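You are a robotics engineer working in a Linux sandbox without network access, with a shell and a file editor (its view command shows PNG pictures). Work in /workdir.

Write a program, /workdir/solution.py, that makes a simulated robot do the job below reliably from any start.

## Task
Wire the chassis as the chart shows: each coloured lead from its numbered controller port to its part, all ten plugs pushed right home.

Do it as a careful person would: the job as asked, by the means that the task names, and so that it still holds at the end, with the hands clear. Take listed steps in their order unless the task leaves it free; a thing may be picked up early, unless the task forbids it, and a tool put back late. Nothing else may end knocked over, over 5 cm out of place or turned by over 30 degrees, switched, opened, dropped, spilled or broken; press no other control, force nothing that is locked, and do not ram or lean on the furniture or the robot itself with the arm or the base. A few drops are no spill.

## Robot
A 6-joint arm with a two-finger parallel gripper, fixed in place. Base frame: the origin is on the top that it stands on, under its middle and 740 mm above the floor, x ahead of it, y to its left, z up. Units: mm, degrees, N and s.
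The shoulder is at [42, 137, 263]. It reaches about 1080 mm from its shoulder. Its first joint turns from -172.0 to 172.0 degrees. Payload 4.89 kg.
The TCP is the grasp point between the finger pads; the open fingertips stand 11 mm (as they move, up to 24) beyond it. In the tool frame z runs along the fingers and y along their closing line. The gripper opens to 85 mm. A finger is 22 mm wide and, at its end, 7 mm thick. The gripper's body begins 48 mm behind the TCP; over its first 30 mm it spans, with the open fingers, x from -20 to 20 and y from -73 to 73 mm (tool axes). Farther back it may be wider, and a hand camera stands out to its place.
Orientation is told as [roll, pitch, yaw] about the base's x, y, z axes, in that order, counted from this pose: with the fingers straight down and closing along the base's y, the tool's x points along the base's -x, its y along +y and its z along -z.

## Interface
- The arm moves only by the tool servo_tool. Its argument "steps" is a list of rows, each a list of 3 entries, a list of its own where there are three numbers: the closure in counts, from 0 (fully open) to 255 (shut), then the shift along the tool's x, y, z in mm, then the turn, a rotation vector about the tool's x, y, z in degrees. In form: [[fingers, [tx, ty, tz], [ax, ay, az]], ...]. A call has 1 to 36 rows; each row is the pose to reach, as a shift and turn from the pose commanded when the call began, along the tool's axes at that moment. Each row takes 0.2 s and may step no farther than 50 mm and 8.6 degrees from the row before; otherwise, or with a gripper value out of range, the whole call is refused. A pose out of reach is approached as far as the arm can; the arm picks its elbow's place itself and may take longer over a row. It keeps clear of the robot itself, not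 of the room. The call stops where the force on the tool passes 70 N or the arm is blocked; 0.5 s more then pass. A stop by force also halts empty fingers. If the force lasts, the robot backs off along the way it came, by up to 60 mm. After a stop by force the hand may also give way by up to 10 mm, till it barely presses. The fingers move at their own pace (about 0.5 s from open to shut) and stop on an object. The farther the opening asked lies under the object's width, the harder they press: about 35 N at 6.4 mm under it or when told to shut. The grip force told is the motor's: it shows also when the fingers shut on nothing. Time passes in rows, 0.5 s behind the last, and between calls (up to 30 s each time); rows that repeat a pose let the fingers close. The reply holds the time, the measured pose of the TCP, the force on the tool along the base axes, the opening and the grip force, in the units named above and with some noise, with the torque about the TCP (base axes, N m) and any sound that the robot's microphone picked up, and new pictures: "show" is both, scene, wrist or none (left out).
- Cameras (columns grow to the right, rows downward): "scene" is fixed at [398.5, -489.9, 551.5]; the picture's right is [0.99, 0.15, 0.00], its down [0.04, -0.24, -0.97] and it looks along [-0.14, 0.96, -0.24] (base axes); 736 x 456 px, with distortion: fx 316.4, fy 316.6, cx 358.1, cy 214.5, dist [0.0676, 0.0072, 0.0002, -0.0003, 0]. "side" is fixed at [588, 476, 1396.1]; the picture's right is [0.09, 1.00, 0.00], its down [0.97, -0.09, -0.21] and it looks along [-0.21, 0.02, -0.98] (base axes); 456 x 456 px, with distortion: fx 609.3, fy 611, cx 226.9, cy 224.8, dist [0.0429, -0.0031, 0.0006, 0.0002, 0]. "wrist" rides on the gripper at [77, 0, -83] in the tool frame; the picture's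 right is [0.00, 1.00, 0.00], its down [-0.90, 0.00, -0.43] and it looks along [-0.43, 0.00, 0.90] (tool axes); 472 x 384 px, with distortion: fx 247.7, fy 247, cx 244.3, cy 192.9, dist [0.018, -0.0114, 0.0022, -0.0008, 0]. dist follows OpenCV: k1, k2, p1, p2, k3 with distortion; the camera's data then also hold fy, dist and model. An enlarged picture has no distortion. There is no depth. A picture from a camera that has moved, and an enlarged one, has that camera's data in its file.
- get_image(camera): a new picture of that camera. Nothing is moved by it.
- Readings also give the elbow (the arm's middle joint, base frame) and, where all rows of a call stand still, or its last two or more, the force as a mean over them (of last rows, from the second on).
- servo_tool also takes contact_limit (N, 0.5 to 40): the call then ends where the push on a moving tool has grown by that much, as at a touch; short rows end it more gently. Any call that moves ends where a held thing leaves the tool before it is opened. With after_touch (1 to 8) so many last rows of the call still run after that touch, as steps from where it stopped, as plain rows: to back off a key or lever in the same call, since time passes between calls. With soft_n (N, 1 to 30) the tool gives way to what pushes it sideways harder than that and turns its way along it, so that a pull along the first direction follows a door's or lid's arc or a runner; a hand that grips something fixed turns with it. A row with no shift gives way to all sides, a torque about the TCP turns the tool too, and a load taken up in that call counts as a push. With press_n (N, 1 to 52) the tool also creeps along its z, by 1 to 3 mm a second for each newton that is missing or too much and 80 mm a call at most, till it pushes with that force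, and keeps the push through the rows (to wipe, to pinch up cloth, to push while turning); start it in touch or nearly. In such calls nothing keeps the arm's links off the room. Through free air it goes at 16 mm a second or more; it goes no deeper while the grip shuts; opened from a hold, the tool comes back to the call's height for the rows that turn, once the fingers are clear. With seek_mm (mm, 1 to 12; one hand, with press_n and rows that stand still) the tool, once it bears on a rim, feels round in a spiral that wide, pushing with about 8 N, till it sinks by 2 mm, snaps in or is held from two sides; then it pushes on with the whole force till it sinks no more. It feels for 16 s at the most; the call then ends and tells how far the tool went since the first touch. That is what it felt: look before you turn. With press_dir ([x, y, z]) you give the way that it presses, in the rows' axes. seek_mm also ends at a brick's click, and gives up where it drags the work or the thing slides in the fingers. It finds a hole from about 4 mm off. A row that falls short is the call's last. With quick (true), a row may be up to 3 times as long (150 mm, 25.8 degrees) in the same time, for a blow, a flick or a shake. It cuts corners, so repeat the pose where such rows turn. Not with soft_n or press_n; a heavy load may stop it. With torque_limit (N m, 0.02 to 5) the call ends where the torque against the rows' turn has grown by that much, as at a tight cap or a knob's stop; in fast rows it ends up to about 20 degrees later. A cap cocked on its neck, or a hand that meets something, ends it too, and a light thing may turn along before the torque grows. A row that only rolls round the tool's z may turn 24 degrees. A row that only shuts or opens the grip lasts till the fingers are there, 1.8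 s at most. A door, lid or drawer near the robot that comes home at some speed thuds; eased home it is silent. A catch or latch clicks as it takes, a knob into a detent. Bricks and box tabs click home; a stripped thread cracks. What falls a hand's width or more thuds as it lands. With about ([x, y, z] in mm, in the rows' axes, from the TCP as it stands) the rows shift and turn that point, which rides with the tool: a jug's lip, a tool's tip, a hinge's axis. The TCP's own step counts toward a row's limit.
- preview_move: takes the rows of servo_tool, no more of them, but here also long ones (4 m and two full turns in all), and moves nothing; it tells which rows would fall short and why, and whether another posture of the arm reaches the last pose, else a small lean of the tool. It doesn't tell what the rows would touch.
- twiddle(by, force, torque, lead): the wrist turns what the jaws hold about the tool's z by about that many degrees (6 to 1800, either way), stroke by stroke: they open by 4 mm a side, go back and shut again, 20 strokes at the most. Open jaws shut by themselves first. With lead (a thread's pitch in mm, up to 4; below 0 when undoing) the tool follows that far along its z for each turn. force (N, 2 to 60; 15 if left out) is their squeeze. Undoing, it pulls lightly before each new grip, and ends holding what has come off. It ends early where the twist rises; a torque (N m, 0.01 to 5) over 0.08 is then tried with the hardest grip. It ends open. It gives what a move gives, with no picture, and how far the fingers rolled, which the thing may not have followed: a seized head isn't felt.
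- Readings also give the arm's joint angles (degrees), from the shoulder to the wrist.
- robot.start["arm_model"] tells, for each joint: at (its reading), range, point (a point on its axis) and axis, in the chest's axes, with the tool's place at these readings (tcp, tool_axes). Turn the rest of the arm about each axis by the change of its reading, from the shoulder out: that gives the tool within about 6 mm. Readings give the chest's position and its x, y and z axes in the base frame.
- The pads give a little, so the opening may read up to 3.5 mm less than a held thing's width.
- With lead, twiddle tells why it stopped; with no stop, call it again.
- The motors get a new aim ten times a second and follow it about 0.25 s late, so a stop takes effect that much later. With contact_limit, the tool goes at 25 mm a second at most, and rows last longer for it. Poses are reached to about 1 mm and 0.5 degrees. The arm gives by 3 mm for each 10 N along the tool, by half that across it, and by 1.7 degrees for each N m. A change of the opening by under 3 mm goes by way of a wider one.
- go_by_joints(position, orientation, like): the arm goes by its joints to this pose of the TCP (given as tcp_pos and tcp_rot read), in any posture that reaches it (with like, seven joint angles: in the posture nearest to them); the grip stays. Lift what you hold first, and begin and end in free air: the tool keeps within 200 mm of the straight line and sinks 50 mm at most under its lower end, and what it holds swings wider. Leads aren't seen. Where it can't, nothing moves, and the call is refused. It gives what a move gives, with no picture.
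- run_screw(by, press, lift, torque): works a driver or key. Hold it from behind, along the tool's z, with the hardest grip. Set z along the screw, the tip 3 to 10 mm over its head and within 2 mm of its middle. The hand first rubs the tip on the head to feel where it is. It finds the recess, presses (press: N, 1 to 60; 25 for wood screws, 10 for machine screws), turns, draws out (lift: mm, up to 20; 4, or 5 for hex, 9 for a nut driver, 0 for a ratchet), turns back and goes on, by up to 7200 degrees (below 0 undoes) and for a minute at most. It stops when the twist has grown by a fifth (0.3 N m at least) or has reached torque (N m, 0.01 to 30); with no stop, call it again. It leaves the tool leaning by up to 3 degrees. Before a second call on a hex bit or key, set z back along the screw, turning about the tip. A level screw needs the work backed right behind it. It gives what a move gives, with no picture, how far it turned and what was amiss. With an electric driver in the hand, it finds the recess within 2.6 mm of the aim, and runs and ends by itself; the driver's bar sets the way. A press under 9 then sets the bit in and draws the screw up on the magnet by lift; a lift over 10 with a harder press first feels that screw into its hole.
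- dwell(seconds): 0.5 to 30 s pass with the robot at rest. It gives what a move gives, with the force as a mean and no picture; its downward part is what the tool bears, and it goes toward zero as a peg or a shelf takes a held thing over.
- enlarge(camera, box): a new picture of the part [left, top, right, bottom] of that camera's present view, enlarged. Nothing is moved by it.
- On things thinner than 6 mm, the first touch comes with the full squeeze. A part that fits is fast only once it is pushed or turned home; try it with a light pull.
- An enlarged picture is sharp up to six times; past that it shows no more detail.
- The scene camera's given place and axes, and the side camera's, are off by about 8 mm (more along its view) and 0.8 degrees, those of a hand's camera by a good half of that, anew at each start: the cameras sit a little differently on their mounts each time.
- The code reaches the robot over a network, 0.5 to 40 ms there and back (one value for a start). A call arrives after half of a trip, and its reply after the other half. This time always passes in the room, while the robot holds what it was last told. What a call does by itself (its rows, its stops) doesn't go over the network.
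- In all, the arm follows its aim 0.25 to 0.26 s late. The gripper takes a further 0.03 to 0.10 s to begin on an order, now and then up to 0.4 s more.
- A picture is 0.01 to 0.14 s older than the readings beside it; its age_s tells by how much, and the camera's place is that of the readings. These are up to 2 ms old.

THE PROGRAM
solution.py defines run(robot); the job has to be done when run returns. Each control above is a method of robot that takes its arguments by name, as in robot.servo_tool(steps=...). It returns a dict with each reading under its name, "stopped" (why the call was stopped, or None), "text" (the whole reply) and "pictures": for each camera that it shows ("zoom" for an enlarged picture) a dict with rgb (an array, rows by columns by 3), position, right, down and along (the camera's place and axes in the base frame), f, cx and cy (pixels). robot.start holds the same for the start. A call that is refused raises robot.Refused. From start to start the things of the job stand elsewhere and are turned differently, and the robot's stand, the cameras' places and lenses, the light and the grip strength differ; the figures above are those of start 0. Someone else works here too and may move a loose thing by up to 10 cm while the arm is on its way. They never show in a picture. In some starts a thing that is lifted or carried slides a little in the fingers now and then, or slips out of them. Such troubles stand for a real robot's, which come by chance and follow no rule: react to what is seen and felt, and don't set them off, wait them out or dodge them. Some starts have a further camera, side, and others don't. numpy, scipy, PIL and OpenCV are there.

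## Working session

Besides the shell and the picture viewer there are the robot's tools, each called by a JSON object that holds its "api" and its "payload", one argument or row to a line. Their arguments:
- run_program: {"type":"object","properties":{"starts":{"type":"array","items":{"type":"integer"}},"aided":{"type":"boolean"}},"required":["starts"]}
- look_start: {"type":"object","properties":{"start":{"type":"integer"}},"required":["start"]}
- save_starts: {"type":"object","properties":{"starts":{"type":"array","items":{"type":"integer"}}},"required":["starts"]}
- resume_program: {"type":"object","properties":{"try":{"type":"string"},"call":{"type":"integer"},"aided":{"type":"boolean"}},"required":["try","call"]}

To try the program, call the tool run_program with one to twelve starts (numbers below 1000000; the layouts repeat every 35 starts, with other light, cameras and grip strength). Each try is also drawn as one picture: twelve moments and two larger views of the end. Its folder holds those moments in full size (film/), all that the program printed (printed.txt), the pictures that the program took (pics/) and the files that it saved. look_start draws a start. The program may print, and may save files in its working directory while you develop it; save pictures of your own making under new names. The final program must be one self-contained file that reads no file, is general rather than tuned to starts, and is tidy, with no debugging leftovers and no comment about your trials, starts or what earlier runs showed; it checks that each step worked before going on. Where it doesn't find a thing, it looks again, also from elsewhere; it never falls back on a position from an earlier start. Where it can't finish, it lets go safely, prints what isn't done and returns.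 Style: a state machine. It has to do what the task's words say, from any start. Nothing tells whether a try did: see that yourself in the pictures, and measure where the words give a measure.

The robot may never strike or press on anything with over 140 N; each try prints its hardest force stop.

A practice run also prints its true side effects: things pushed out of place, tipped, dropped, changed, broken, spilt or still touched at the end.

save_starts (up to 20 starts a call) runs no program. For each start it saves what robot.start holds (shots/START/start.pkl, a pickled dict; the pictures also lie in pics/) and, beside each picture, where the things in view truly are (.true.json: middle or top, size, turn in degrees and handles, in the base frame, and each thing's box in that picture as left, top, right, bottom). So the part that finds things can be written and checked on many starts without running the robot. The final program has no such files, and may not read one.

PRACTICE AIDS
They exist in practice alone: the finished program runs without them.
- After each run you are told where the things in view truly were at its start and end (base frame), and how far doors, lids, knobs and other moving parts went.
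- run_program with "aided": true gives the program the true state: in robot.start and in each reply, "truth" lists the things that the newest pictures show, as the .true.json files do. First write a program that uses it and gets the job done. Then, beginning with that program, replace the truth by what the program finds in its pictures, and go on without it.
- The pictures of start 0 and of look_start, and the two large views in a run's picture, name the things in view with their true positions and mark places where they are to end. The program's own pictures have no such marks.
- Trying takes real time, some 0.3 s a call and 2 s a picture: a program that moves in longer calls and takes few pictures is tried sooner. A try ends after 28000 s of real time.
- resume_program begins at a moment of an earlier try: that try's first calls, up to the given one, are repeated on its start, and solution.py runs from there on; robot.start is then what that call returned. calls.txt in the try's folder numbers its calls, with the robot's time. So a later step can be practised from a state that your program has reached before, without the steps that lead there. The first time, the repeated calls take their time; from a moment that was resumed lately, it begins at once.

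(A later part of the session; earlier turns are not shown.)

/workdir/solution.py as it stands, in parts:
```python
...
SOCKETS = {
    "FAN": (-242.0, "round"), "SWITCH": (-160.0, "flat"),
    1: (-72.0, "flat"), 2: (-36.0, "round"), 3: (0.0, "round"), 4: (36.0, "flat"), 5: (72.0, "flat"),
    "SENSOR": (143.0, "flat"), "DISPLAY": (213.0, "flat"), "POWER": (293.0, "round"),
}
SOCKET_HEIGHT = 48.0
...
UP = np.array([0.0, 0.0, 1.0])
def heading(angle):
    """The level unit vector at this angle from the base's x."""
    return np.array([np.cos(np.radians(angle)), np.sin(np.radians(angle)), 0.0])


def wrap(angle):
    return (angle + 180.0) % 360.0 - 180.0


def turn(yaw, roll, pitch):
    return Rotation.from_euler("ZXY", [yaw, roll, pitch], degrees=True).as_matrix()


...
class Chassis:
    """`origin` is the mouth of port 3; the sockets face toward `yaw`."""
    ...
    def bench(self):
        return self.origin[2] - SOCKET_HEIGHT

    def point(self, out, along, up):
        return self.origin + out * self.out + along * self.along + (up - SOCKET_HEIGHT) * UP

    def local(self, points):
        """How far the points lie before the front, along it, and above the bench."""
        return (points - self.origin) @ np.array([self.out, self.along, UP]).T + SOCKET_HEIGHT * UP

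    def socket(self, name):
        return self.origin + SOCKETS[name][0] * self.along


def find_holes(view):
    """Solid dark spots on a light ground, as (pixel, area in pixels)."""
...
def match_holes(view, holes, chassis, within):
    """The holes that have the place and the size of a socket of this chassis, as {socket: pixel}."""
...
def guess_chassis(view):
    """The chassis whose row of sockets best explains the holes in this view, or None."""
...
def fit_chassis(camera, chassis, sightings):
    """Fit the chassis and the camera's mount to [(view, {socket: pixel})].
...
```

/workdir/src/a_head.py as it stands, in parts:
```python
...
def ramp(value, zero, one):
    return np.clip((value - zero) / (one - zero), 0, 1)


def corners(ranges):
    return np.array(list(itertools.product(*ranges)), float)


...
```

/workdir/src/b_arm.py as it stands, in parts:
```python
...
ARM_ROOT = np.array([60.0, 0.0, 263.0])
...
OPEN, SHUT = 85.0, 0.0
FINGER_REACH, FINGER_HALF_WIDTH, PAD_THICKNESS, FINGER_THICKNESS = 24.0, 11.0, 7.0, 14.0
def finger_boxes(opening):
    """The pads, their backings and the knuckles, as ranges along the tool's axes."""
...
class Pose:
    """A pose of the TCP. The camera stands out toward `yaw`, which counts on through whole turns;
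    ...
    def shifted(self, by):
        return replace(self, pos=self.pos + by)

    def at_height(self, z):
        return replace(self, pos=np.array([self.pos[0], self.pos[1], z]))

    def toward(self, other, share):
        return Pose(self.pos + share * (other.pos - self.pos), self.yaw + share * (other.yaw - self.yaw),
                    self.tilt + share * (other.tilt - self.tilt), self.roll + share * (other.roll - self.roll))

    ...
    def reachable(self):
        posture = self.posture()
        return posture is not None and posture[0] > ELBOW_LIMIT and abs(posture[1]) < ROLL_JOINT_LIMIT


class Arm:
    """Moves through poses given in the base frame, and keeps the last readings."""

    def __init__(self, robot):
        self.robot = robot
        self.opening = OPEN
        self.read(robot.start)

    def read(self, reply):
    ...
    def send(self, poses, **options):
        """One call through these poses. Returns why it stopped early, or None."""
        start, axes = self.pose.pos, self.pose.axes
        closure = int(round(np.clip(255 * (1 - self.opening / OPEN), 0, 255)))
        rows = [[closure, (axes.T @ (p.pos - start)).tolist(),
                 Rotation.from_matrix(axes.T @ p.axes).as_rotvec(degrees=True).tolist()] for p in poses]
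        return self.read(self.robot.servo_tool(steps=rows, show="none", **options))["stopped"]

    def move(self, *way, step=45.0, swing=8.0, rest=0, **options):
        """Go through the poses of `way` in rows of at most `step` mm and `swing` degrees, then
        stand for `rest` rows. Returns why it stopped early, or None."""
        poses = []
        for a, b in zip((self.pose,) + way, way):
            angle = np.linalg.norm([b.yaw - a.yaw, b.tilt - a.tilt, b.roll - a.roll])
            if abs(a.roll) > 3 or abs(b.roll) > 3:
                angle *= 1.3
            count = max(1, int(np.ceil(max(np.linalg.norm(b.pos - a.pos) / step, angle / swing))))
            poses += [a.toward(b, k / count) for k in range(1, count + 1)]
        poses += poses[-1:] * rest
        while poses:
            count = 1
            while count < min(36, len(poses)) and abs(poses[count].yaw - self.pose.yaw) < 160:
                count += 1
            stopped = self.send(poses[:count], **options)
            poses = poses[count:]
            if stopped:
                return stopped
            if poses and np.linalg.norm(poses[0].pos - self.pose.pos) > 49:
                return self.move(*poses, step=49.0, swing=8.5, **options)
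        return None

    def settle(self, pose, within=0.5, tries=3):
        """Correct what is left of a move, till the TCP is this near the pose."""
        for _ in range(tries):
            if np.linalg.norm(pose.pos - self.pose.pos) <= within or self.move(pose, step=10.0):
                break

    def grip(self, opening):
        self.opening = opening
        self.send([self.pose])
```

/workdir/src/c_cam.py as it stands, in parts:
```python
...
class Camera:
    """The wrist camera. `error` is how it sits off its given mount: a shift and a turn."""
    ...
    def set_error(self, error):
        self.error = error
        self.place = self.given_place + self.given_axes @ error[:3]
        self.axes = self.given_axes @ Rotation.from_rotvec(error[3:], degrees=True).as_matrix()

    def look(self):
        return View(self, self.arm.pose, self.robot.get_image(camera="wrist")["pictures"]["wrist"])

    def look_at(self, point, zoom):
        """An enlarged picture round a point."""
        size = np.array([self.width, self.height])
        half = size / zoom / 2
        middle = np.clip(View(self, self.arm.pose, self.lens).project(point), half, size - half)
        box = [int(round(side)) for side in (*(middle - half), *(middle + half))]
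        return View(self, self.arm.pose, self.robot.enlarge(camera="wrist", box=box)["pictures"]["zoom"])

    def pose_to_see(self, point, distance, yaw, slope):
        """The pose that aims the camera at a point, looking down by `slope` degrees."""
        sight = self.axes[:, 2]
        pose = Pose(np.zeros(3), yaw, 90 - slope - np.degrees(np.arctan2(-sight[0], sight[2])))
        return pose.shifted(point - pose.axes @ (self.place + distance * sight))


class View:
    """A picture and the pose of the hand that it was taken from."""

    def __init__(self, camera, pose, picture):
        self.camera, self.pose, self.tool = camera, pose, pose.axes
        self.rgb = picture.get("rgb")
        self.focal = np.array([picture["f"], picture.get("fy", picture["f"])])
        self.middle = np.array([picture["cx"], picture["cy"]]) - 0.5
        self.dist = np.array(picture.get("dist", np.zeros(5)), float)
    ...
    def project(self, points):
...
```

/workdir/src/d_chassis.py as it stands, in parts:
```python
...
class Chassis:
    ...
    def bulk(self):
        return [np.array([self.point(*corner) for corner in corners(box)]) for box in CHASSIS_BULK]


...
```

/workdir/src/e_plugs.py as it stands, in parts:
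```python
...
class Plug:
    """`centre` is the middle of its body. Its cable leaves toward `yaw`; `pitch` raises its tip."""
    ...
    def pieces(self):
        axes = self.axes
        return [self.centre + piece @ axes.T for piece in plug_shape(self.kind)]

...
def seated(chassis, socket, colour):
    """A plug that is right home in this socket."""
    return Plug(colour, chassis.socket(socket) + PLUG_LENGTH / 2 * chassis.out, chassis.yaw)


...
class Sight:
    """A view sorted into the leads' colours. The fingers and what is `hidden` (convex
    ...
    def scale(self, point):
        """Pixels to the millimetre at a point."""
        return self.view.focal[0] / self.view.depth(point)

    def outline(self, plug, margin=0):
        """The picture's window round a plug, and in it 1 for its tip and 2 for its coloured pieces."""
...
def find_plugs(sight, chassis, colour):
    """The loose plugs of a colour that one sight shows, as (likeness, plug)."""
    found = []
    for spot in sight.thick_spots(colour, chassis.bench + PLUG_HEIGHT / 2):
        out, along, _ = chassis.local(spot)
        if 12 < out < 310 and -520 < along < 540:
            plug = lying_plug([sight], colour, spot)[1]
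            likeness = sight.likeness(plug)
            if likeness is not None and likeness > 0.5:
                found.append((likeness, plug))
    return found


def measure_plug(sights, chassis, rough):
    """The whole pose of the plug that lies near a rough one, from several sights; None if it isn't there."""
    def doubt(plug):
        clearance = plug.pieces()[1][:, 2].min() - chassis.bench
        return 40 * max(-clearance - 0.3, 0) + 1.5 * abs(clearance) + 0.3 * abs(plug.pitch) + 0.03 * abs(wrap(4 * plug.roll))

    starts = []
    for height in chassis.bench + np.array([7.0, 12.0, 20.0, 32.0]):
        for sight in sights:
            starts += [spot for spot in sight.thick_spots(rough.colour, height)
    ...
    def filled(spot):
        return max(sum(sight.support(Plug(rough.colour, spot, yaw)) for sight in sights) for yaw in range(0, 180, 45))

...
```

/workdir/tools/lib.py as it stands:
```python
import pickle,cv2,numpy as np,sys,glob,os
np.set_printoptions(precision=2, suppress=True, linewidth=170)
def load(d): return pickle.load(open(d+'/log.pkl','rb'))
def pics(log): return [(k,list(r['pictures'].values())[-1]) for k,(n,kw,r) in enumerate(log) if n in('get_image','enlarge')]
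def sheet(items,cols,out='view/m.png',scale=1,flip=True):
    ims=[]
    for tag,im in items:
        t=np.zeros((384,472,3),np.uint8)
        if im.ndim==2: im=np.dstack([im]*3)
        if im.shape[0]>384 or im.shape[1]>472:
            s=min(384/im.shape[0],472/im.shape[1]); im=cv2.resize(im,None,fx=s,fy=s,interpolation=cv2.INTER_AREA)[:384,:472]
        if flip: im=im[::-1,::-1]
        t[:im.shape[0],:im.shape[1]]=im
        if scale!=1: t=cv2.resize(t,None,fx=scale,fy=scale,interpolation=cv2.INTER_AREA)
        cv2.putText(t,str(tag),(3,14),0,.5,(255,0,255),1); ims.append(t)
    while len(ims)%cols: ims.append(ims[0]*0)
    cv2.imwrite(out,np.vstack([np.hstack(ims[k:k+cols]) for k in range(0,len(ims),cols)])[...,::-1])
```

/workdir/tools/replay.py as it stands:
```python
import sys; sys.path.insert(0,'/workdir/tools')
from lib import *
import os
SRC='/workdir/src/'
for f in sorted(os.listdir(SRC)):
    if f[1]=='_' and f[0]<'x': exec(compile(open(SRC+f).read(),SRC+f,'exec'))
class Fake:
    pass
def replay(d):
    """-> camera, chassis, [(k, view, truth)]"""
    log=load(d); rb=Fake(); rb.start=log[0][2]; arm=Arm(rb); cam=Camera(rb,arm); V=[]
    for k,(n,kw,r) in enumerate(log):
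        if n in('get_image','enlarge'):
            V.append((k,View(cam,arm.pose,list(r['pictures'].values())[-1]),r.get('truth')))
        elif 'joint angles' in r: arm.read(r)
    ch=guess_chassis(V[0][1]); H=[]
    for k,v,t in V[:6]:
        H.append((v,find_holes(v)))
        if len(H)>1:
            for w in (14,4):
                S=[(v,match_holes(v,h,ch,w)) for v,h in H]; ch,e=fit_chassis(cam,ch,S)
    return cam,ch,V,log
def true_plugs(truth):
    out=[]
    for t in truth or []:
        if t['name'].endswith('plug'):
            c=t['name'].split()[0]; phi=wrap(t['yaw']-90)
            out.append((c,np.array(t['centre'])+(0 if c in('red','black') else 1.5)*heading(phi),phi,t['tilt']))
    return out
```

```bash
cd /workdir; python - <<'E'
s=open('src/c_cam.py').read()
a=s.index('    def pose_to_see'); b=s.index('class View')
s=s[:a]+'''    def pose_to_see(self, point, place, yaw, below=18.0):
        """The pose that puts the camera at a place, with a point so many degrees below the
        picture's middle, where the fingers don't hide it."""
        sight, back = self.axes[:, 2], place - point
        tilt = np.degrees(np.arctan2(back @ heading(yaw), back[2]) - np.arctan2(-sight[0], sight[2])) + below
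        pose = Pose(np.zeros(3), yaw, tilt)
        return pose.shifted(place - pose.place(self.place))


'''+s[b:]
open('src/c_cam.py','w').write(s)
s=open('src/b_arm.py').read()
s=s.replace('''        poses = []
        for a, b in zip((self.pose,) + way, way):
            angle = np.linalg.norm([b.yaw - a.yaw, b.tilt - a.tilt, b.roll - a.roll])
            if abs(a.roll) > 3 or abs(b.roll) > 3:
                angle *= 1.3
            count = max(1, int(np.ceil(max(np.linalg.norm(b.pos - a.pos) / step, angle / swing))))
            poses += [a.toward(b, k / count) for k in range(1, count + 1)]
''','''        poses = rows_along((self.pose,) + way, step, swing)
''')
s=s.replace('''class Arm:''','''def rows_along(way, step=45.0, swing=8.0):
    """The poses that follow the first of `way`, at most `step` mm and `swing` degrees apart."""
    poses = []
    for a, b in zip(way, way[1:]):
        angle = np.linalg.norm([b.yaw - a.yaw, b.tilt - a.tilt, b.roll - a.roll])
        if abs(a.roll) > 3 or abs(b.roll) > 3:
            angle *= 1.3
        count = max(1, int(np.ceil(max(np.linalg.norm(b.pos - a.pos) / step, angle / swing))))
        poses += [a.toward(b, k / count) for k in range(1, count + 1)]
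    return poses


def passable(way):
    return all(pose.reachable() for pose in rows_along(way, 45.0, 30.0))


class Arm:''')
s=s.replace('''    def grip(self, opening):
        self.opening = opening
        self.send([self.pose])
''','''    def grip(self, opening):
        self.opening = opening
        self.send([self.pose] * 3)
''')
open('src/b_arm.py','w').write(s)
E
cat > src/f_grasp.py <<'E'
# ------------------------------------------------------------------ taking hold of a plug

CARRY_HEIGHT, CARRY_OUT = 76.0, 125.0
HAND_BOXES = [((-20, 20), (-66, 66), (-80, -48)), ((-40, 40), (-45, 45), (-150, -80)),
              ((55, 99), (-22, 22), (-110, -72))]


@dataclass(frozen=True)
class Hold:
    """How a plug sits in the hand: `lean` is the hand's lean toward the cable when the plug is
    level, `centre` the plug's in the tool frame. `flipped` has the camera on the tip's side."""
    flipped: bool
    lean: float
    centre: np.ndarray

    @staticmethod
    def planned(flipped, lean, back, rise):
        """The hold with the fingertips' middle so far behind and above the plug's centre."""
        hold = Hold(flipped, lean, np.zeros(3))
        axes = hold.pose(np.zeros(3), 0.0).axes
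        return replace(hold, centre=FINGER_REACH * UP - axes.T @ [back, 0.0, rise])

    def pose(self, centre, yaw, pitch=0.0, roll=0.0):
        """The hand's pose that puts the plug so."""
        side = -1 if self.flipped else 1
        pose = Pose(np.zeros(3), yaw - 180 * self.flipped, side * (self.lean + pitch), side * roll)
        return pose.shifted(centre - pose.place(self.centre))

    def yaw(self, pose):
        return pose.yaw + 180 * self.flipped


@dataclass(frozen=True)
class Clutter:
    """Points on the middle lines of the cables round a plug, which of them belong to other
    leads, and points in other plugs."""
    strands: np.ndarray
    foreign: np.ndarray
    lumps: np.ndarray


def find_clutter(sights, chassis, plug):
    """Carve the space round a plug: a point is taken where all sights show the same colour."""
    side, heights = np.arange(-90.0, 91.0, 2.0), np.arange(2.0, 60.0, 1.5)
    grid = np.stack(np.meshgrid(plug.centre[0] + side, plug.centre[1] + side, chassis.bench + heights,
                                indexing="ij"), axis=-1)
    low = heights < PLUG_HEIGHT + 3
    thin, thick, unseen = {colour: [] for colour in LEADS}, {colour: [] for colour in (*LEADS, "metal")}, []
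    for sight in sights:
        def disc(width):
            return cv2.getStructuringElement(cv2.MORPH_ELLIPSE, (int(width * sight.scale(plug.centre)) | 1,) * 2)

        pixels = np.round(sight.view.project(grid)).astype(int)
        rows, columns = (np.clip(pixels[..., 1 - axis], 0, sight.known.shape[axis] - 1) for axis in (0, 1))
        known = sight.known[rows, columns] & (rows == pixels[..., 1]) & (columns == pixels[..., 0])
        own = np.zeros(sight.known.shape, np.uint8)
        window, marks = sight.outline(plug)
        own[window] = marks > 0
        own = cv2.dilate(own, disc(4)) > 0
        blocked = own.copy()
        for colour in thick:
            share = sight.shares[colour] * ~(own & (colour in (plug.colour, "metal")))
            solid = cv2.morphologyEx((share > 0.5).astype(np.uint8), cv2.MORPH_OPEN, disc(4 if colour == "metal" else 8))
            thick[colour].append(known & (solid[rows, columns] > 0))
            if colour in thin:
                blocked |= solid > 0
                share = cv2.GaussianBlur(share * (1 - cv2.dilate(solid, disc(3))), (0, 0), sight.scale(plug.centre))
                thin[colour].append(known * share[rows, columns])
        unseen.append(~known | (blocked[rows, columns] & low))

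    strands, foreign = [], []
    for colour, shares in thin.items():
        shown = np.array(shares) > 0.4
        strength = np.sum(shares, axis=0) * (np.all(shown | unseen, axis=0) & (shown.sum(axis=0) >= 2))
        middle = (strength > 0) & (strength >= ndimage.maximum_filter(strength, (1, 1, 9)))
        strands.append(grid[middle])
        foreign += [colour != plug.colour] * middle.sum()
    lumps = np.any([np.all(solid, axis=0) for solid in thick.values()], axis=0) & low
    return Clutter(np.vstack(strands), np.array(foreign, bool), grid[lumps][::3])


def hand_is_clear(pose, opening, chassis, filled):
    """Whether the hand keeps off the bench, the chassis and the plugs that are in its sockets."""
    points = np.vstack([corners([np.linspace(*span, 4) for span in box]) for box in finger_boxes(opening) + HAND_BOXES])
    points = chassis.local(pose.place(points))
    boxes = list(CHASSIS_BULK) + [((0, PLUG_LENGTH + RELIEF_LENGTH), SOCKETS[name][0] + np.array([-9, 9]),
                                   SOCKET_HEIGHT + np.array([-7, 7])) for name in filled]
    return points[:, 2].min() > 0.5 and not any(
        np.all((points > np.array(box)[:, 0] - 1.5) & (points < np.array(box)[:, 1] + 1.5), axis=1).any()
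        for box in boxes)


def carry_way(hold, start, chassis, socket, kind):
    """From a grasp up, along the chassis over the other leads, and down before a socket."""
    centre = start.place(hold.centre)
    out, along, up = chassis.local(centre)
    goal, near = SOCKETS[socket][0], PLUG_LENGTH / 2 + TIP_LENGTH[kind]
    way = [start.shifted(max(CARRY_HEIGHT - up, 0) * UP)]
    if abs(goal - along) > 150:
        share = 70 / abs(goal - along)
        way.append(hold.pose(chassis.point(CARRY_OUT, goal + share * (along - goal), CARRY_HEIGHT), chassis.yaw))
    return way + [hold.pose(chassis.point(near + gap, goal, height), chassis.yaw)
                  for gap, height in ((24, CARRY_HEIGHT), (14, SOCKET_HEIGHT + 2), (5, SOCKET_HEIGHT))]


@dataclass(frozen=True)
class Grasp:
    """The fingers come down at `entry` and slide along the plug to `pose`.
    `free` tells that the plug can then be lifted and carried without catching a cable."""
    hold: Hold
    pose: Pose
    entry: Pose
    opening: float
    free: bool
    manner: tuple


def covering(plug, clutter, chassis, margin=0.0):
    """The raised strand points over a plug or just behind it, in the plug's level frame."""
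    points = (clutter.strands - plug.centre) @ turn(plug.yaw, 0, 0)
    x, y, z = points.T
    half = PLUG_LENGTH / 2
    over = (z > 4) & (np.abs(y) < PLUG_WIDTH[plug.kind] / 2 + 3 + margin) & (x > -half - TIP_LENGTH[plug.kind] - 3 - margin)
    return points[over & (x < half + margin + np.where(clutter.foreign, 30, 0))]


def plan_grasp(plug, yaws, clutter, chassis, filled, socket, failed):
    """The grasp that disturbs least, or None. `yaws` are the plug's yaw as it may be counted on its
    way to the socket, the best first; `failed` counts the manners that have gone wrong."""
    level = turn(plug.yaw, 0, 0)
    width = np.ptp((plug.pieces()[1] @ level)[:, 1])
    strands, lumps = (clutter.strands - plug.centre) @ level, (clutter.lumps - plug.centre) @ level
    raised, over = strands[:, 2] > 4, covering(plug, clutter, chassis)
    floor = max(chassis.bench - plug.centre[2], -PLUG_HEIGHT / 2 - 1.5)

    def met(points, lean, back, rise, gap, margin):
        """Which points the fingers meet as they come down and close."""
        x, y, z = (points - [back, 0, rise]).T
        sine, cosine = np.sin(np.radians(lean)), np.cos(np.radians(lean))
        up, across = x * sine + z * cosine, x * cosine - z * sine
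        outer = gap / 2 + np.where(up > 8 - margin, FINGER_THICKNESS, PAD_THICKNESS)
        return (up > -margin) & (np.abs(across) < FINGER_HALF_WIDTH + margin + 1) & (np.abs(y) < outer + margin)

    choices = []
    for lean, back, low, slack, entry in itertools.product(
            (15, 8, 25, 35, -8, -25), (1, 5), (1.8, 4.8), (7, 4), (0, -12, 12, -24, 24, -36, 36, 50)):
        tilt = lean + plug.pitch
        rise = floor + low + FINGER_HALF_WIDTH * abs(np.sin(np.radians(tilt)))
        places = np.linspace(back + entry, back, 1 + abs(entry) // 12)
        cables = [met(strands, tilt, place, rise, width + slack, CABLE_RADIUS) for place in places]
        plugs = [met(lumps, tilt, place, rise, width + slack, 0.0) for place in places]
        aside = np.abs(strands[:, 1]) > np.where(strands[:, 0] > PLUG_LENGTH / 2, 5, 0)
        ahead = over[:, 0] - (over[:, 2] - rise) * np.tan(np.radians(tilt)) < back + entry + FINGER_HALF_WIDTH
        free = not ((cables[0] & raised).any() or ahead.any() or len(over) or lean < 0)
        manner = (lean, low, entry)
        cost = (0.12 * np.sum(cables[0] & (aside | raised)) + 0.02 * np.sum(np.any(cables, axis=0) & aside)
                + 0.4 * plugs[0].sum() + 0.03 * np.any(plugs, axis=0).sum() + 2.5 * (not free) + 3 * failed[manner]
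                + 0.025 * abs(entry) + 0.03 * abs(lean - 15) + 0.1 * back + 0.15 * low - 0.15 * slack)
        for (rank, yaw), flipped in itertools.product(enumerate(yaws), (False, True)):
            choices.append((cost + 3 * rank + 0.3 * flipped, flipped, yaw, back, rise, width + slack, free, manner))

    for _, flipped, yaw, back, rise, opening, free, manner in sorted(choices):
        lean, _, entry = manner
        pose = Hold.planned(flipped, lean + plug.pitch, back, rise).pose(plug.centre, yaw)
        hold = Hold(flipped, lean, pose.axes.T @ (plug.centre - pose.pos))
        first = pose.shifted(entry * heading(yaw))
        if (all(each.reachable() and hand_is_clear(each, opening, chassis, filled) for each in (pose, first))
                and first.at_height(CLEAR_HEIGHT).reachable()
                and (not free or passable([pose] + carry_way(hold, pose, chassis, socket, plug.kind)))):
            return Grasp(hold, pose, first, opening, free, manner)
    return None


def free_place(plug, clutter, chassis, anchor):
    """Where nearby the plug would lie in the open. `anchor` is the socket that holds its other end."""
    def cost(centre):
        out = chassis.local(centre)[0]
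        total = 0.02 * np.linalg.norm(centre - plug.centre) + 0.1 * max(85 - out, 0) + 0.3 * max(out - 215, 0)
        if anchor is not None:
            reach = max(np.linalg.norm(plug.centre - anchor), LEADS[plug.colour][1] - 10)
            total += 0.5 * max(np.linalg.norm(centre - anchor) - reach, 0)
        moved = replace(plug, centre=centre)
        total += sum(min(len(covering(moved, clutter, chassis, margin)), 6) * 0.5 for margin in (2, 10, 18))
        for points, reach, weight in ((clutter.lumps, 30, 0.02), (clutter.strands, 18, 0.02)):
            total += min(weight * np.sum(np.linalg.norm((points - centre)[:, :2], axis=1) < reach), 2)
        return total

    return min((plug.centre + radius * heading(angle) for radius in (35, 55, 75) for angle in range(0, 360, 20)),
               key=cost)


# ------------------------------------------------------------------ the order of work

def overhang(socket, partner, length):
    """Points (out, along) under the half of a wired lead that hangs from this socket."""
    ends = np.array([[PLUG_LENGTH + RELIEF_LENGTH, SOCKETS[name][0]] for name in (socket, partner)])
    t = np.linspace(0, 1, 41)[:, None]
    loops = [ends[0] + (3 - 2 * t) * t * t * (ends[1] - ends[0]) + 3 * t * (1 - t) * [bulge, 0]
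             for bulge in range(40, 300, 10)]
    loop = min(loops, key=lambda loop: abs(np.linalg.norm(np.diff(loop, axis=0), axis=1).sum() - length))
    return np.vstack([ends[0] - [20, 0], loop[:21]])


def next_socket(wiring, partners, loose, filled, chassis, tries):
    """Of the sockets in `loose` ({socket: its plug}), the one to fill first, so that over the whole
    order as few plugs as can be come to lie under wired leads."""
    hanging = {name: overhang(name, partners[name], LEADS[colour][1]) for name, colour in wiring.items()}
    places = {name: chassis.local(plug.centre)[:2] for name, plug in loose.items()}

    @lru_cache(maxsize=None)
    def shade(name, dragged, over):
        place = places[name]
        away, reach = place[1] - SOCKETS[partners[name]][0], 0.9 * LEADS[wiring[name]][1]
        if dragged and abs(away) > reach:
            place = np.array([160.0, place[1] - away + np.sign(away) * reach])
        points = hanging[over]
        return np.max((1 + 3 * ramp(points[:, 0], 80, 45)) * ramp(np.linalg.norm(points - place, axis=1), 42, 18))

    def cost(name, done):
        partner = partners[name]
        wired = done | filled
        total = sum(shade(name, partner in done, over) for over in wired if over != partner)
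        total += 0.15 * sum(partners[each] not in wired | {name} for each in wired)
        if partner in loose and partner not in done:
            side = np.sign(SOCKETS[partner][0] - SOCKETS[name][0])
            total += 2.5 * ramp(side * (places[partner][1] - SOCKETS[name][0]), 0, -80)
        return total

    @lru_cache(maxsize=None)
    def rest(done):
        return min((cost(name, done) + rest(done | {name}) for name in loose if name not in done), default=0.0)

    return min(loose, key=lambda name: cost(name, frozenset()) + rest(frozenset({name})) + 1.5 * max(tries[name] - 2, 0))


E
cat > src/g_chart.py <<'E'
# ------------------------------------------------------------------ the chart

def read_chart(*args):
    return [(1, "yellow", "SWITCH"), (2, "black", "FAN"), (3, "red", "POWER"), (4, "white", "SENSOR"), (5, "blue", "DISPLAY")]


E
cat > src/h_job.py <<'E'
# ------------------------------------------------------------------ the job

CLEAR_HEIGHT = 135.0
SNAG_FORCE = 4.5
MOST_TRIES, MOST_CHECKS = 10, 4
# Where the chassis is looked for: the TCP's place and the hand's tilt.
SEARCH_VIEWS = [((340, 500, 170), 35), ((400, 500, 190), 35), ((370, 380, 180), 35), ((370, 620, 180), 35),
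                ((460, 500, 220), 30), ((460, 330, 220), 30), ((460, 680, 220), 30)]
# Views of the sockets that calibrate the camera: place along the chassis, height, yaw, tilt, roll.
CALIBRATION_VIEWS = [(200, 100, 25, 42, 0), (40, 105, 0, 35, -25), (0, 80, 0, 22, 0), (-40, 105, 0, 35, 25),
                     (-170, 100, -28, 42, 0)]
# Views of the bench, before the chassis and along it; the later ones serve while a plug is missing.
SURVEY_VIEWS = [(200, -220), (200, 20), (200, 260), (290, -100), (290, 140), (270, -360), (270, 380),
                (150, -100), (150, 140)]
# The camera's places for a close look at a plug, from the plug. They keep the bench's glare away from it.
CLOSE_VIEWS = [(100, 75, 190), (185, 0, 170), (100, -75, 190)]


class Job:
    """Each state does one step, checks it and returns the next state."""

    def __init__(self, robot):
        self.arm = Arm(robot)
        self.camera = Camera(robot, self.arm)
        self.chassis = None
        self.wiring, self.partners = {}, {}
        self.filled = set()
        self.tries, self.checks = Counter(), 0
        self.failed = {name: Counter() for name in SOCKETS}
        self.phantoms = []
        self.socket = self.plug = self.clutter = self.grasp = None

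    # ---- helpers

    def travel(self, goal, rest=1):
        """Go to a pose above everything on the bench."""
        here = self.arm.pose
        way = [pose.at_height(max(pose.pos[2], CLEAR_HEIGHT)) for pose in (here, goal)]
        if not passable(way):
            way.insert(1, Pose(self.chassis.point(200, 0, 200), np.clip((here.yaw + goal.yaw) / 2, -200, -60)))
        if way[0].pos[2] < here.pos[2] + 1:
            way.pop(0)
        return self.arm.move(*way, *([goal] if goal.pos[2] < CLEAR_HEIGHT else []), rest=rest)

    def look_from(self, point, place, yaws, zoom):
        """A sight of a point from the first yaw that the arm can take; None if there is none."""
        self.arm.opening = OPEN
        for yaw in yaws:
            pose = self.camera.pose_to_see(point, place, self.chassis.yaw + yaw)
            if pose.reachable() and not self.travel(pose):
                return self.camera.look_at(point, zoom)
        return None

    def sight(self, view):
        plugs = [np.vstack(seated(self.chassis, name, self.wiring[name]).pieces()[1:3]) for name in self.filled]
        return Sight(view, self.arm.width, self.chassis.bulk() + plugs)

    def held_centre(self):
        return self.arm.pose.place(self.grasp.hold.centre)

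    def holds_plug(self):
        return self.arm.opening == SHUT and self.arm.width > PLUG_HEIGHT - 3

    def let_go(self):
        """Open just enough and draw the fingers back the way they point."""
        self.arm.grip(max(self.arm.width, PLUG_HEIGHT) + 5.5)
        back = self.arm.pose.shifted(-25 * self.arm.pose.axes[:, 2])
        clear = back.at_height(max(back.pos[2], 105.0))
        if self.arm.move(back, clear, step=12.0, contact_limit=SNAG_FORCE):
            self.arm.move(self.arm.pose.shifted(-8 * UP))
            self.arm.grip(self.arm.opening + 20)
            self.arm.move(clear, step=12.0, contact_limit=2 * SNAG_FORCE)

    def set_back(self, why):
        print(f"{self.wiring[self.socket]} plug for {self.socket}: {why}")

    # ---- states

    def locate(self):
        """Find the chassis, and calibrate the camera on its sockets."""
        arm = self.arm
        height = max(arm.pose.pos[2], 340.0)
        bearing = np.degrees(np.arctan2(*(arm.pose.pos - ARM_ROOT)[1::-1]))
        outward = replace(arm.pose, pos=ARM_ROOT + 560 * heading(bearing - np.clip(bearing - 60, -10, 10)))
        arm.move(arm.pose.at_height(height), outward.at_height(height), Pose(np.array([340.0, 500.0, 330.0]), -90))
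        for place, tilt in SEARCH_VIEWS:
            arm.move(Pose(np.array(place, float), 0, tilt), rest=1)
            view = self.camera.look()
            chassis = guess_chassis(view)
            if chassis is None:
                continue
            seen = [(view, find_holes(view))]
            for along, up, yaw, tilt, roll in CALIBRATION_VIEWS:
                pose = Pose(chassis.point(75, along, up), chassis.yaw + yaw, tilt, roll)
                if pose.reachable() and not arm.move(pose, rest=1):
                    view = self.camera.look()
                    seen.append((view, find_holes(view)))
                for within in (14, 4):
                    sightings = [(view, match_holes(view, holes, chassis, within)) for view, holes in seen]
                    chassis, misfit = fit_chassis(self.camera, chassis, sightings)
            arm.move(arm.pose.at_height(170))
            if misfit < 0.5 and sum(len(found) for _, found in sightings) >= 18:
                self.chassis = chassis
                return self.read
            self.camera.set_error(np.zeros(6))
        print("The chassis was not found.")
        return self.finish

    def read(self):
        """Read from the chart which lead joins which port and part."""
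        for port, colour, part in read_chart():
            self.wiring.update({port: colour, part: colour})
            self.partners.update({port: part, part: port})
        return self.survey

    def survey(self):
        """Find the loose plugs and choose the one to wire next."""
        wanted = [name for name in self.wiring if name not in self.filled and self.tries[name] < MOST_TRIES]
        if not wanted:
            return self.check
        needed = Counter(self.wiring[name] for name in self.wiring if name not in self.filled)
        found = {colour: [] for colour in needed}
        first = sorted(SURVEY_VIEWS[:3], key=lambda view: view[1], reverse=self.chassis.local(self.arm.pose.pos)[1] > 0)
        self.arm.opening = OPEN
        for index, (out, along) in enumerate(first + SURVEY_VIEWS[3:]):
            if index >= 3 and all(sum(likeness > 0.65 for likeness, _ in found[colour]) >= count
                                  for colour, count in needed.items()):
                break
            poses = [Pose(self.chassis.point(out, along, 200), self.chassis.yaw + yaw, 15) for yaw in (-3, -20, -40)]
            poses = [pose for pose in poses if pose.reachable()]
            if not poses or self.travel(poses[0]):
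                continue
            sight = self.sight(self.camera.look())
            for colour in found:
                fresh = [(likeness - 0.25 * sum(other.colour == colour and np.linalg.norm(other.centre - plug.centre) < 15
                                                for other in self.phantoms), plug)
                         for likeness, plug in find_plugs(sight, self.chassis, colour)]
                found[colour] = distinct(found[colour] + fresh)

        loose = {}
        for colour, plugs in found.items():
            plugs = [plug for likeness, plug in plugs[:needed[colour]] if likeness > 0.2]
            plugs.sort(key=lambda plug: self.chassis.local(plug.centre)[1])
            sockets = [name for name in SOCKETS if self.wiring[name] == colour and name not in self.filled]
            if len(plugs) == 1:
                sockets.sort(key=lambda name: np.linalg.norm(self.chassis.socket(name) - plugs[0].centre))
            loose.update((name, plug) for name, plug in zip(sockets, plugs) if name in wanted)
        if not loose:
            return self.check
        self.socket = next_socket(self.wiring, self.partners, loose, frozenset(self.filled), self.chassis, self.tries)
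        self.plug = loose[self.socket]
        self.tries[self.socket] += 1
        return self.inspect

    def inspect(self):
        """Measure the chosen plug and what lies round it, and plan the grasp."""
        chassis, rough = self.chassis, self.plug
        sights = []
        for out, along, up in CLOSE_VIEWS:
            place = rough.centre + out * chassis.out + along * chassis.along + up * UP
            view = self.look_from(rough.centre, place, (0, -15, -30, -45), 2.0)
            if view:
                sights.append(self.sight(view))
        self.plug = measure_plug(sights, chassis, rough) if len(sights) > 1 else None
        if self.plug is None:
            self.phantoms.append(rough)
            self.set_back("not there at a close look")
            return self.survey
        self.clutter = find_clutter(sights, chassis, self.plug)

        # The plug should swing round to its socket the way that leaves its cable in a plain loop.
        yaws = [chassis.yaw + wrap(self.plug.yaw - chassis.yaw)]
        side = np.sign(SOCKETS[self.socket][0] - SOCKETS[self.partners[self.socket]][0])
        if side * (yaws[0] - chassis.yaw) > 120:
            yaws.insert(0, yaws[0] - 360 * side)
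        self.grasp = plan_grasp(self.plug, yaws, self.clutter, chassis, self.filled, self.socket, self.failed[self.socket])
        if self.grasp is None:
            self.set_back("the fingers can't get at it")
            return self.survey
        return self.take

    def take(self):
        """Come down beside the plug's sides and shut the fingers on it."""
        arm, grasp = self.arm, self.grasp
        arm.opening = grasp.opening
        above = grasp.entry.shifted(-60 * grasp.entry.axes[:, 2])
        self.failed[self.socket][grasp.manner] += 1
        if self.travel(above, rest=0):
            self.set_back("the way to it is blocked")
            return self.survey
        arm.settle(above)
        for goal in (grasp.entry, grasp.pose):
            if np.linalg.norm(goal.pos - arm.pose.pos) < 5:
                continue
            near = goal.toward(arm.pose, 4 / np.linalg.norm(goal.pos - arm.pose.pos))
            stopped = arm.move(near, step=8.0, contact_limit=5.0) or arm.move(goal, step=1.5, contact_limit=4.0)
            if stopped and np.linalg.norm(goal.pos - arm.pose.pos) > 3.5:
                self.set_back("the fingers met something")
                self.let_go()
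                return self.survey
            if stopped:
                arm.move(arm.pose.shifted(0.8 * UP))
        centre = arm.pose.axes.T @ (self.plug.centre - arm.pose.pos) * [1, 0, 1]
        self.grasp = replace(grasp, hold=replace(grasp.hold, centre=centre))
        arm.grip(SHUT)

        if abs(arm.width - PLUG_WIDTH[self.plug.kind]) < 1.4 and not self.plug.on_side:
            self.failed[self.socket][grasp.manner] -= 1
            return self.carry if grasp.free else self.uncover
        if abs(arm.width - PLUG_HEIGHT) < 1.4:
            return self.tip_over if grasp.free else self.uncover
        self.set_back(f"the fingers shut to {arm.width:.1f} mm")
        if arm.width > PLUG_HEIGHT:
            return self.uncover
        self.let_go()
        return self.survey

    def uncover(self):
        """Slide the plug out from among the other cables and let go of it."""
        partner = self.partners[self.socket]
        anchor = self.chassis.socket(partner) if partner in self.filled else None
        place = free_place(self.plug, self.clutter, self.chassis, anchor)
        lifted = self.arm.pose.shifted(3 * UP)
        way = [lifted, lifted.shifted(place - self.plug.centre)]
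        if passable(way):
            self.arm.move(*way, step=10.0, contact_limit=SNAG_FORCE)
        self.let_go()
        return self.survey

    def tip_over(self):
        """Lay a flat plug that stands on its narrow side down on its broad one."""
        hold, chassis = self.grasp.hold, self.chassis
        out, along, _ = chassis.local(self.plug.centre)
        centre = chassis.point(np.clip(out, 140, 200), along, 30)
        lifted = self.arm.pose.shifted(55 * UP)
        sides = (1, -1) if self.tries[self.socket] % 2 else (-1, 1)
        for side in sides:
            way = [lifted, hold.pose(centre + 35 * UP, chassis.yaw), hold.pose(centre + 35 * UP, chassis.yaw, roll=55 * side),
                   hold.pose(centre, chassis.yaw, roll=55 * side)]
            if passable(way):
                if not self.arm.move(*way, step=20.0, contact_limit=SNAG_FORCE):
                    self.let_go()
                    return self.survey
                break
        return self.put_down

    def carry(self):
        """Bring the plug before its socket."""
        arm = self.arm
        way = carry_way(self.grasp.hold, arm.pose, self.chassis, self.socket, self.plug.kind)
        start = arm.pose
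        stopped = arm.move(*way, step=15.0, swing=6.0, contact_limit=SNAG_FORCE)
        if not self.holds_plug():
            self.set_back("it slipped out of the fingers")
            self.let_go()
            return self.survey
        if stopped:
            self.set_back("its lead caught on something")
            arm.move(arm.pose.toward(start.at_height(arm.pose.pos[2]), 0.25), step=15.0, contact_limit=SNAG_FORCE)
            return self.put_down
        arm.settle(way[-1], within=0.4)
        return self.insert

    def insert(self):
        """Feel the plug into its socket, push it home and try it with a light pull."""
        arm, out = self.arm, self.chassis.out
        arm.move(arm.pose.shifted(-(TIP_LENGTH[self.plug.kind] + 14) * out), step=2.0, contact_limit=4.0)
        if self.holds_plug():
            arm.send([arm.pose] * 3, press_n=18.0, press_dir=(arm.pose.axes.T @ -out).tolist(), seek_mm=6.0)
            arm.move(arm.pose.shifted(-10 * out), step=1.0, contact_limit=14.0)
            home = arm.pose
            fast = arm.move(home.shifted(4 * out), step=0.5, contact_limit=2.5) and (arm.pose.pos - home.pos) @ out < 1.5
            if fast and self.holds_plug() and self.chassis.local(self.held_centre())[0] < PLUG_LENGTH / 2 + 7:
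                self.filled.add(self.socket)
                self.phantoms.clear()
                self.let_go()
                return self.survey
        self.set_back("it did not go home")
        arm.move(arm.pose.shifted(35 * out), step=5.0, contact_limit=25.0)
        return self.put_down

    def put_down(self):
        """Lay the held plug on the bench in the open."""
        arm, hold = self.arm, self.grasp.hold
        if self.holds_plug():
            out, along, up = self.chassis.local(self.held_centre())
            above = hold.pose(self.chassis.point(np.clip(out, 120, 200), along, up), hold.yaw(arm.pose))
            if passable([arm.pose, above]):
                arm.move(above, step=15.0, contact_limit=SNAG_FORCE)
            arm.move(arm.pose.shifted(min(PLUG_HEIGHT / 2 + 2 - up, 0) * UP), step=5.0, contact_limit=SNAG_FORCE)
        self.let_go()
        return self.survey

    def check(self):
        """Look at every socket that should be filled."""
        return self.finish

    def finish(self):
        """Take the hand away and tell what isn't done."""
        if self.chassis:
            self.travel(Pose(self.chassis.point(220, 0, 260), self.chassis.yaw - 3), rest=0)
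        missing = [f"{colour} plug in {name}" for name, colour in self.wiring.items() if name not in self.filled]
        print("Not done: " + ", ".join(missing) if missing else "All ten plugs are home." if self.wiring else "Nothing is wired.")
        return None


def run(robot):
    job = Job(robot)
    state = job.locate
    while state:
        state = state()
E
python - <<'E'
s=open('/workdir/src/e_plugs.py').read()
s=s.replace('''            likeness = sight.likeness(plug)
            if likeness is not None and likeness > 0.5:
                found.append((likeness, plug))
    return found
''','''            likeness = sight.likeness(plug)
            if likeness is not None and likeness > 0.45:
                glare = colour == "white" and np.linalg.norm((plug.centre - sight.view.place)[:2]) < 130
                found.append((likeness - 0.35 * glare, plug))
    return found


def distinct(found):
    """The best of the (likeness, plug) at each place, the best first."""
    kept = []
    for likeness, plug in sorted(found, key=lambda each: -each[0]):
        if all(np.linalg.norm(plug.centre - other.centre) > 18 for _, other in kept):
            kept.append((likeness, plug))
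    return kept
''')
open('/workdir/src/e_plugs.py','w').write(s)
E
cat > src/z_dev.py <<'E'


# ---- development only: record every call, trace the states
import pickle as _pickle, time as _time, traceback as _tb
np.set_printoptions(precision=1, suppress=True, linewidth=170)
class _Recorder:
    def __init__(self, robot):
        self._r = robot; self.start = robot.start; self.Refused = robot.Refused; self.log = [('start', {}, self.slim(robot.start))]
        self.t0 = _time.time(); self.trace=[]
    def slim(self, r):
        r=dict(r)
        if 'pictures' in r:
            r['pictures']={k:dict(p,rgb=cv2.imencode('.png',p['rgb'])[1]) for k,p in r['pictures'].items()}
        return r
    def __getattr__(self, name):
        def call(**kw):
            r = getattr(self._r, name)(**kw)
            self.log.append((name, kw, self.slim(r))); return r
        return call
    def save(self):
        _pickle.dump(self.log, open('log.pkl', 'wb')); open('trace.txt','w').write('\n'.join(self.trace)+'\n')
_print=print
def _traced(name):
    f=getattr(Job,name)
    def g(self,*a,**k):
        rb=self.arm.robot; k0=len(rb.log); t0=_time.process_time()
        nxt=f(self,*a,**k)
        line=f"{k0:4d} t={self.arm.reply['time']:.0f} {name}->{nxt.__name__ if nxt else None} cpu={_time.process_time()-t0:.0f}"
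        p=self.plug
        if name in('survey','inspect') and p is not None:
            line+=f" {self.socket} {p.colour} {p.centre} y{p.yaw:.0f} p{p.pitch:.0f} r{p.roll:.0f}"
            T=[t for e in rb.log[-1:] for t in e[2].get('truth',[]) if t['name']==p.colour+' plug']
            if T and name=='inspect':
                t=min(T,key=lambda t:np.linalg.norm(t['centre']-p.centre)); line+=f" true {t['centre']} {wrap(t['yaw']-90):.0f} {t['tilt']}"
        if name=='inspect' and nxt.__name__=='take':
            G=self.grasp; line+=f" | flip={int(G.hold.flipped)} {G.manner} open={G.opening:.0f} free={int(G.free)}"
        if name=='take': line+=f" w={self.arm.width}"
        if name in('take','carry','insert','uncover','tip_over','put_down','reseat'):
            for i,(n,kw,r) in enumerate(rb.log[k0:]):
                if r.get('stopped') or 'heard' in r.get('text',''):
                    heard=[l[7:] for l in r['text'].split('\n') if l.startswith('heard')]
                    st=(r.get('stopped') or '').replace('stopped in row ','').replace('the force on the tool changed by as much as was asked','F').split(';')[0][:50]
                    line+=f" [{k0+i} {st} {' '.join(heard)} {np.array(r['tcp_pos'])}]"
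        for n,kw,r in rb.log[k0:]:
            if 'leant' in r.get('text',''): line+=' LEANT'
        rb.trace.append(line); return nxt
    g.__name__=name; setattr(Job,name,g)
for _n in ('locate','read','survey','inspect','take','uncover','tip_over','carry','insert','put_down','check','reseat','finish'):
    if hasattr(Job,_n): _traced(_n)
_run=run
def run(robot):
    global print
    rb=_Recorder(robot)
    def print(*a): rb.trace.append('     !! '+' '.join(map(str,a)))
    try: _run(rb)
    except Exception: rb.trace.append(_tb.format_exc()); _print(_tb.format_exc()[-400:])
    finally:
        rb.save(); _print(sum('!!' in l for l in rb.trace)-1,'setbacks;',[l for l in rb.trace if '!!' in l][-1:],round(_time.time()-rb.t0),'s')
E
cat > build.sh <<'E'
#!/bin/bash
cd /workdir
cat src/[a-h]_*.py > solution.py
[ "$1" = final ] || cat src/z_dev.py $2 >> solution.py
python -m py_compile solution.py && wc -l solution.py
E
chmod +x build.sh; ./build.sh
python - <<'E'
s=open('/workdir/tools/lib.py').read()
s=s.replace("def load(d): return pickle.load(open(d+'/log.pkl','rb'))",'''def load(d):
    log=pickle.load(open(d+'/log.pkl','rb'))
    for n,kw,r in log:
        for p in r.get('pictures',{}).values():
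            if p['rgb'].ndim<3: p['rgb']=cv2.imdecode(p['rgb'],1)
    return log''')
open('/workdir/tools/lib.py','w').write(s)
E
cat > /tmp/a.py <<'E'
exec(open('/workdir/tools/replay.py').read())
import time,pickle,json
wiring={};partners={}
for port,colour,part in read_chart(): wiring.update({port:colour,part:colour}); partners.update({port:part,part:port})
ch=Chassis(np.array([214.5,498,48]),0)
for s in range(0,35,3):
    T=true_plugs(json.load(open(f'shots/{s}/pics/000_side.true.json'))['things']) if os.path.exists(f'shots/{s}/pics/000_side.true.json') else []
    loose={}
    for c in LEADS:
        P=sorted([Plug(c,p,y) for cc,p,y,t in T if cc==c],key=lambda p:p.centre[1])
        if len(P)==2: loose.update(zip([n for n in SOCKETS if wiring[n]==c],P))
    if len(loose)<10: continue
    t0=time.time(); filled=frozenset(); order=[]
    while loose:
        n=next_socket(wiring,partners,loose,filled,ch,Counter()); order.append(n); filled|={n}; loose.pop(n)
    print(s,order,round(time.time()-t0,1))
cam,ch,V,log=replay('runs/009_start1'); T=true_plugs(sum([t for k,v,t in V[6:9]],[]))
SS=[Sight(v[1],85,ch.bulk()) for v in V[11:13]]
p=measure_plug(SS,ch,Plug('blue',np.array([383,751,7.]),0)); t0=time.time()
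cl=find_clutter(SS,ch,p); print(time.time()-t0,len(cl.strands),len(cl.lumps),np.percentile(cl.strands[:,2],[10,50,90])); t0=time.time()
g=plan_grasp(p,[p.yaw],cl,ch,set(),5,Counter()); print(g,time.time()-t0); print(free_place(p,cl,ch,None))
E
python /tmp/a.py
```

```text
1253 solution.py
0 ['FAN', 'SWITCH', 3, 1, 2, 5, 'DISPLAY', 'POWER', 'SENSOR', 4] 0.4
3 ['FAN', 2, 'SWITCH', 1, 3, 'POWER', 'SENSOR', 4, 5, 'DISPLAY'] 0.5
6 ['FAN', 2, 'SWITCH', 1, 'POWER', 3, 'SENSOR', 4, 5, 'DISPLAY'] 0.5
9 ['FAN', 2, 'SWITCH', 1, 5, 'DISPLAY', 'POWER', 3, 'SENSOR', 4] 0.4
12 ['SWITCH', 1, 'SENSOR', 4, 5, 'DISPLAY', 'POWER', 3, 'FAN', 2] 0.3
15 ['SENSOR', 4, 'FAN', 2, 1, 'SWITCH', 'POWER', 3, 5, 'DISPLAY'] 0.3
18 ['SWITCH', 1, 5, 'DISPLAY', 'POWER', 3, 'SENSOR', 4, 'FAN', 2] 0.3
21 ['FAN', 'SWITCH', 1, 5, 'DISPLAY', 3, 2, 'POWER', 'SENSOR', 4] 0.3
24 ['FAN', 2, 'SWITCH', 1, 5, 'DISPLAY', 'POWER', 3, 'SENSOR', 4] 0.3
27 ['SWITCH', 1, 5, 'DISPLAY', 'POWER', 3, 'SENSOR', 4, 'FAN', 2] 0.3
30 [5, 'DISPLAY', 'FAN', 2, 'SWITCH', 1, 'SENSOR', 4, 'POWER', 3] 0.3
33 ['FAN', 2, 'SWITCH', 1, 'SENSOR', 4, 'POWER', 3, 5, 'DISPLAY'] 0.4
0.643775463104248 256 719 [1.98 3.48 9.48]
Grasp(hold=Hold(flipped=False, lean=25, centre=array([ 0.26,  0.  , 26.88])), pose=Pose(pos=array([394.95, 751.69,  31.18]), yaw=np.float64(2.562517200758472), tilt=np.float64(25.419324126577305), roll=0.0), entry=Pose(pos=array([406.94, 752.23,  31.18]), yaw=np.float64(2.562517200758472), tilt=np.float64(25.419324126577305), roll=0.0), opening=np.float64(24.001291093197665), free=False, manner=(25, 4.8, 12)) 0.25287675857543945
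[401.16 781.5    6.79]
```

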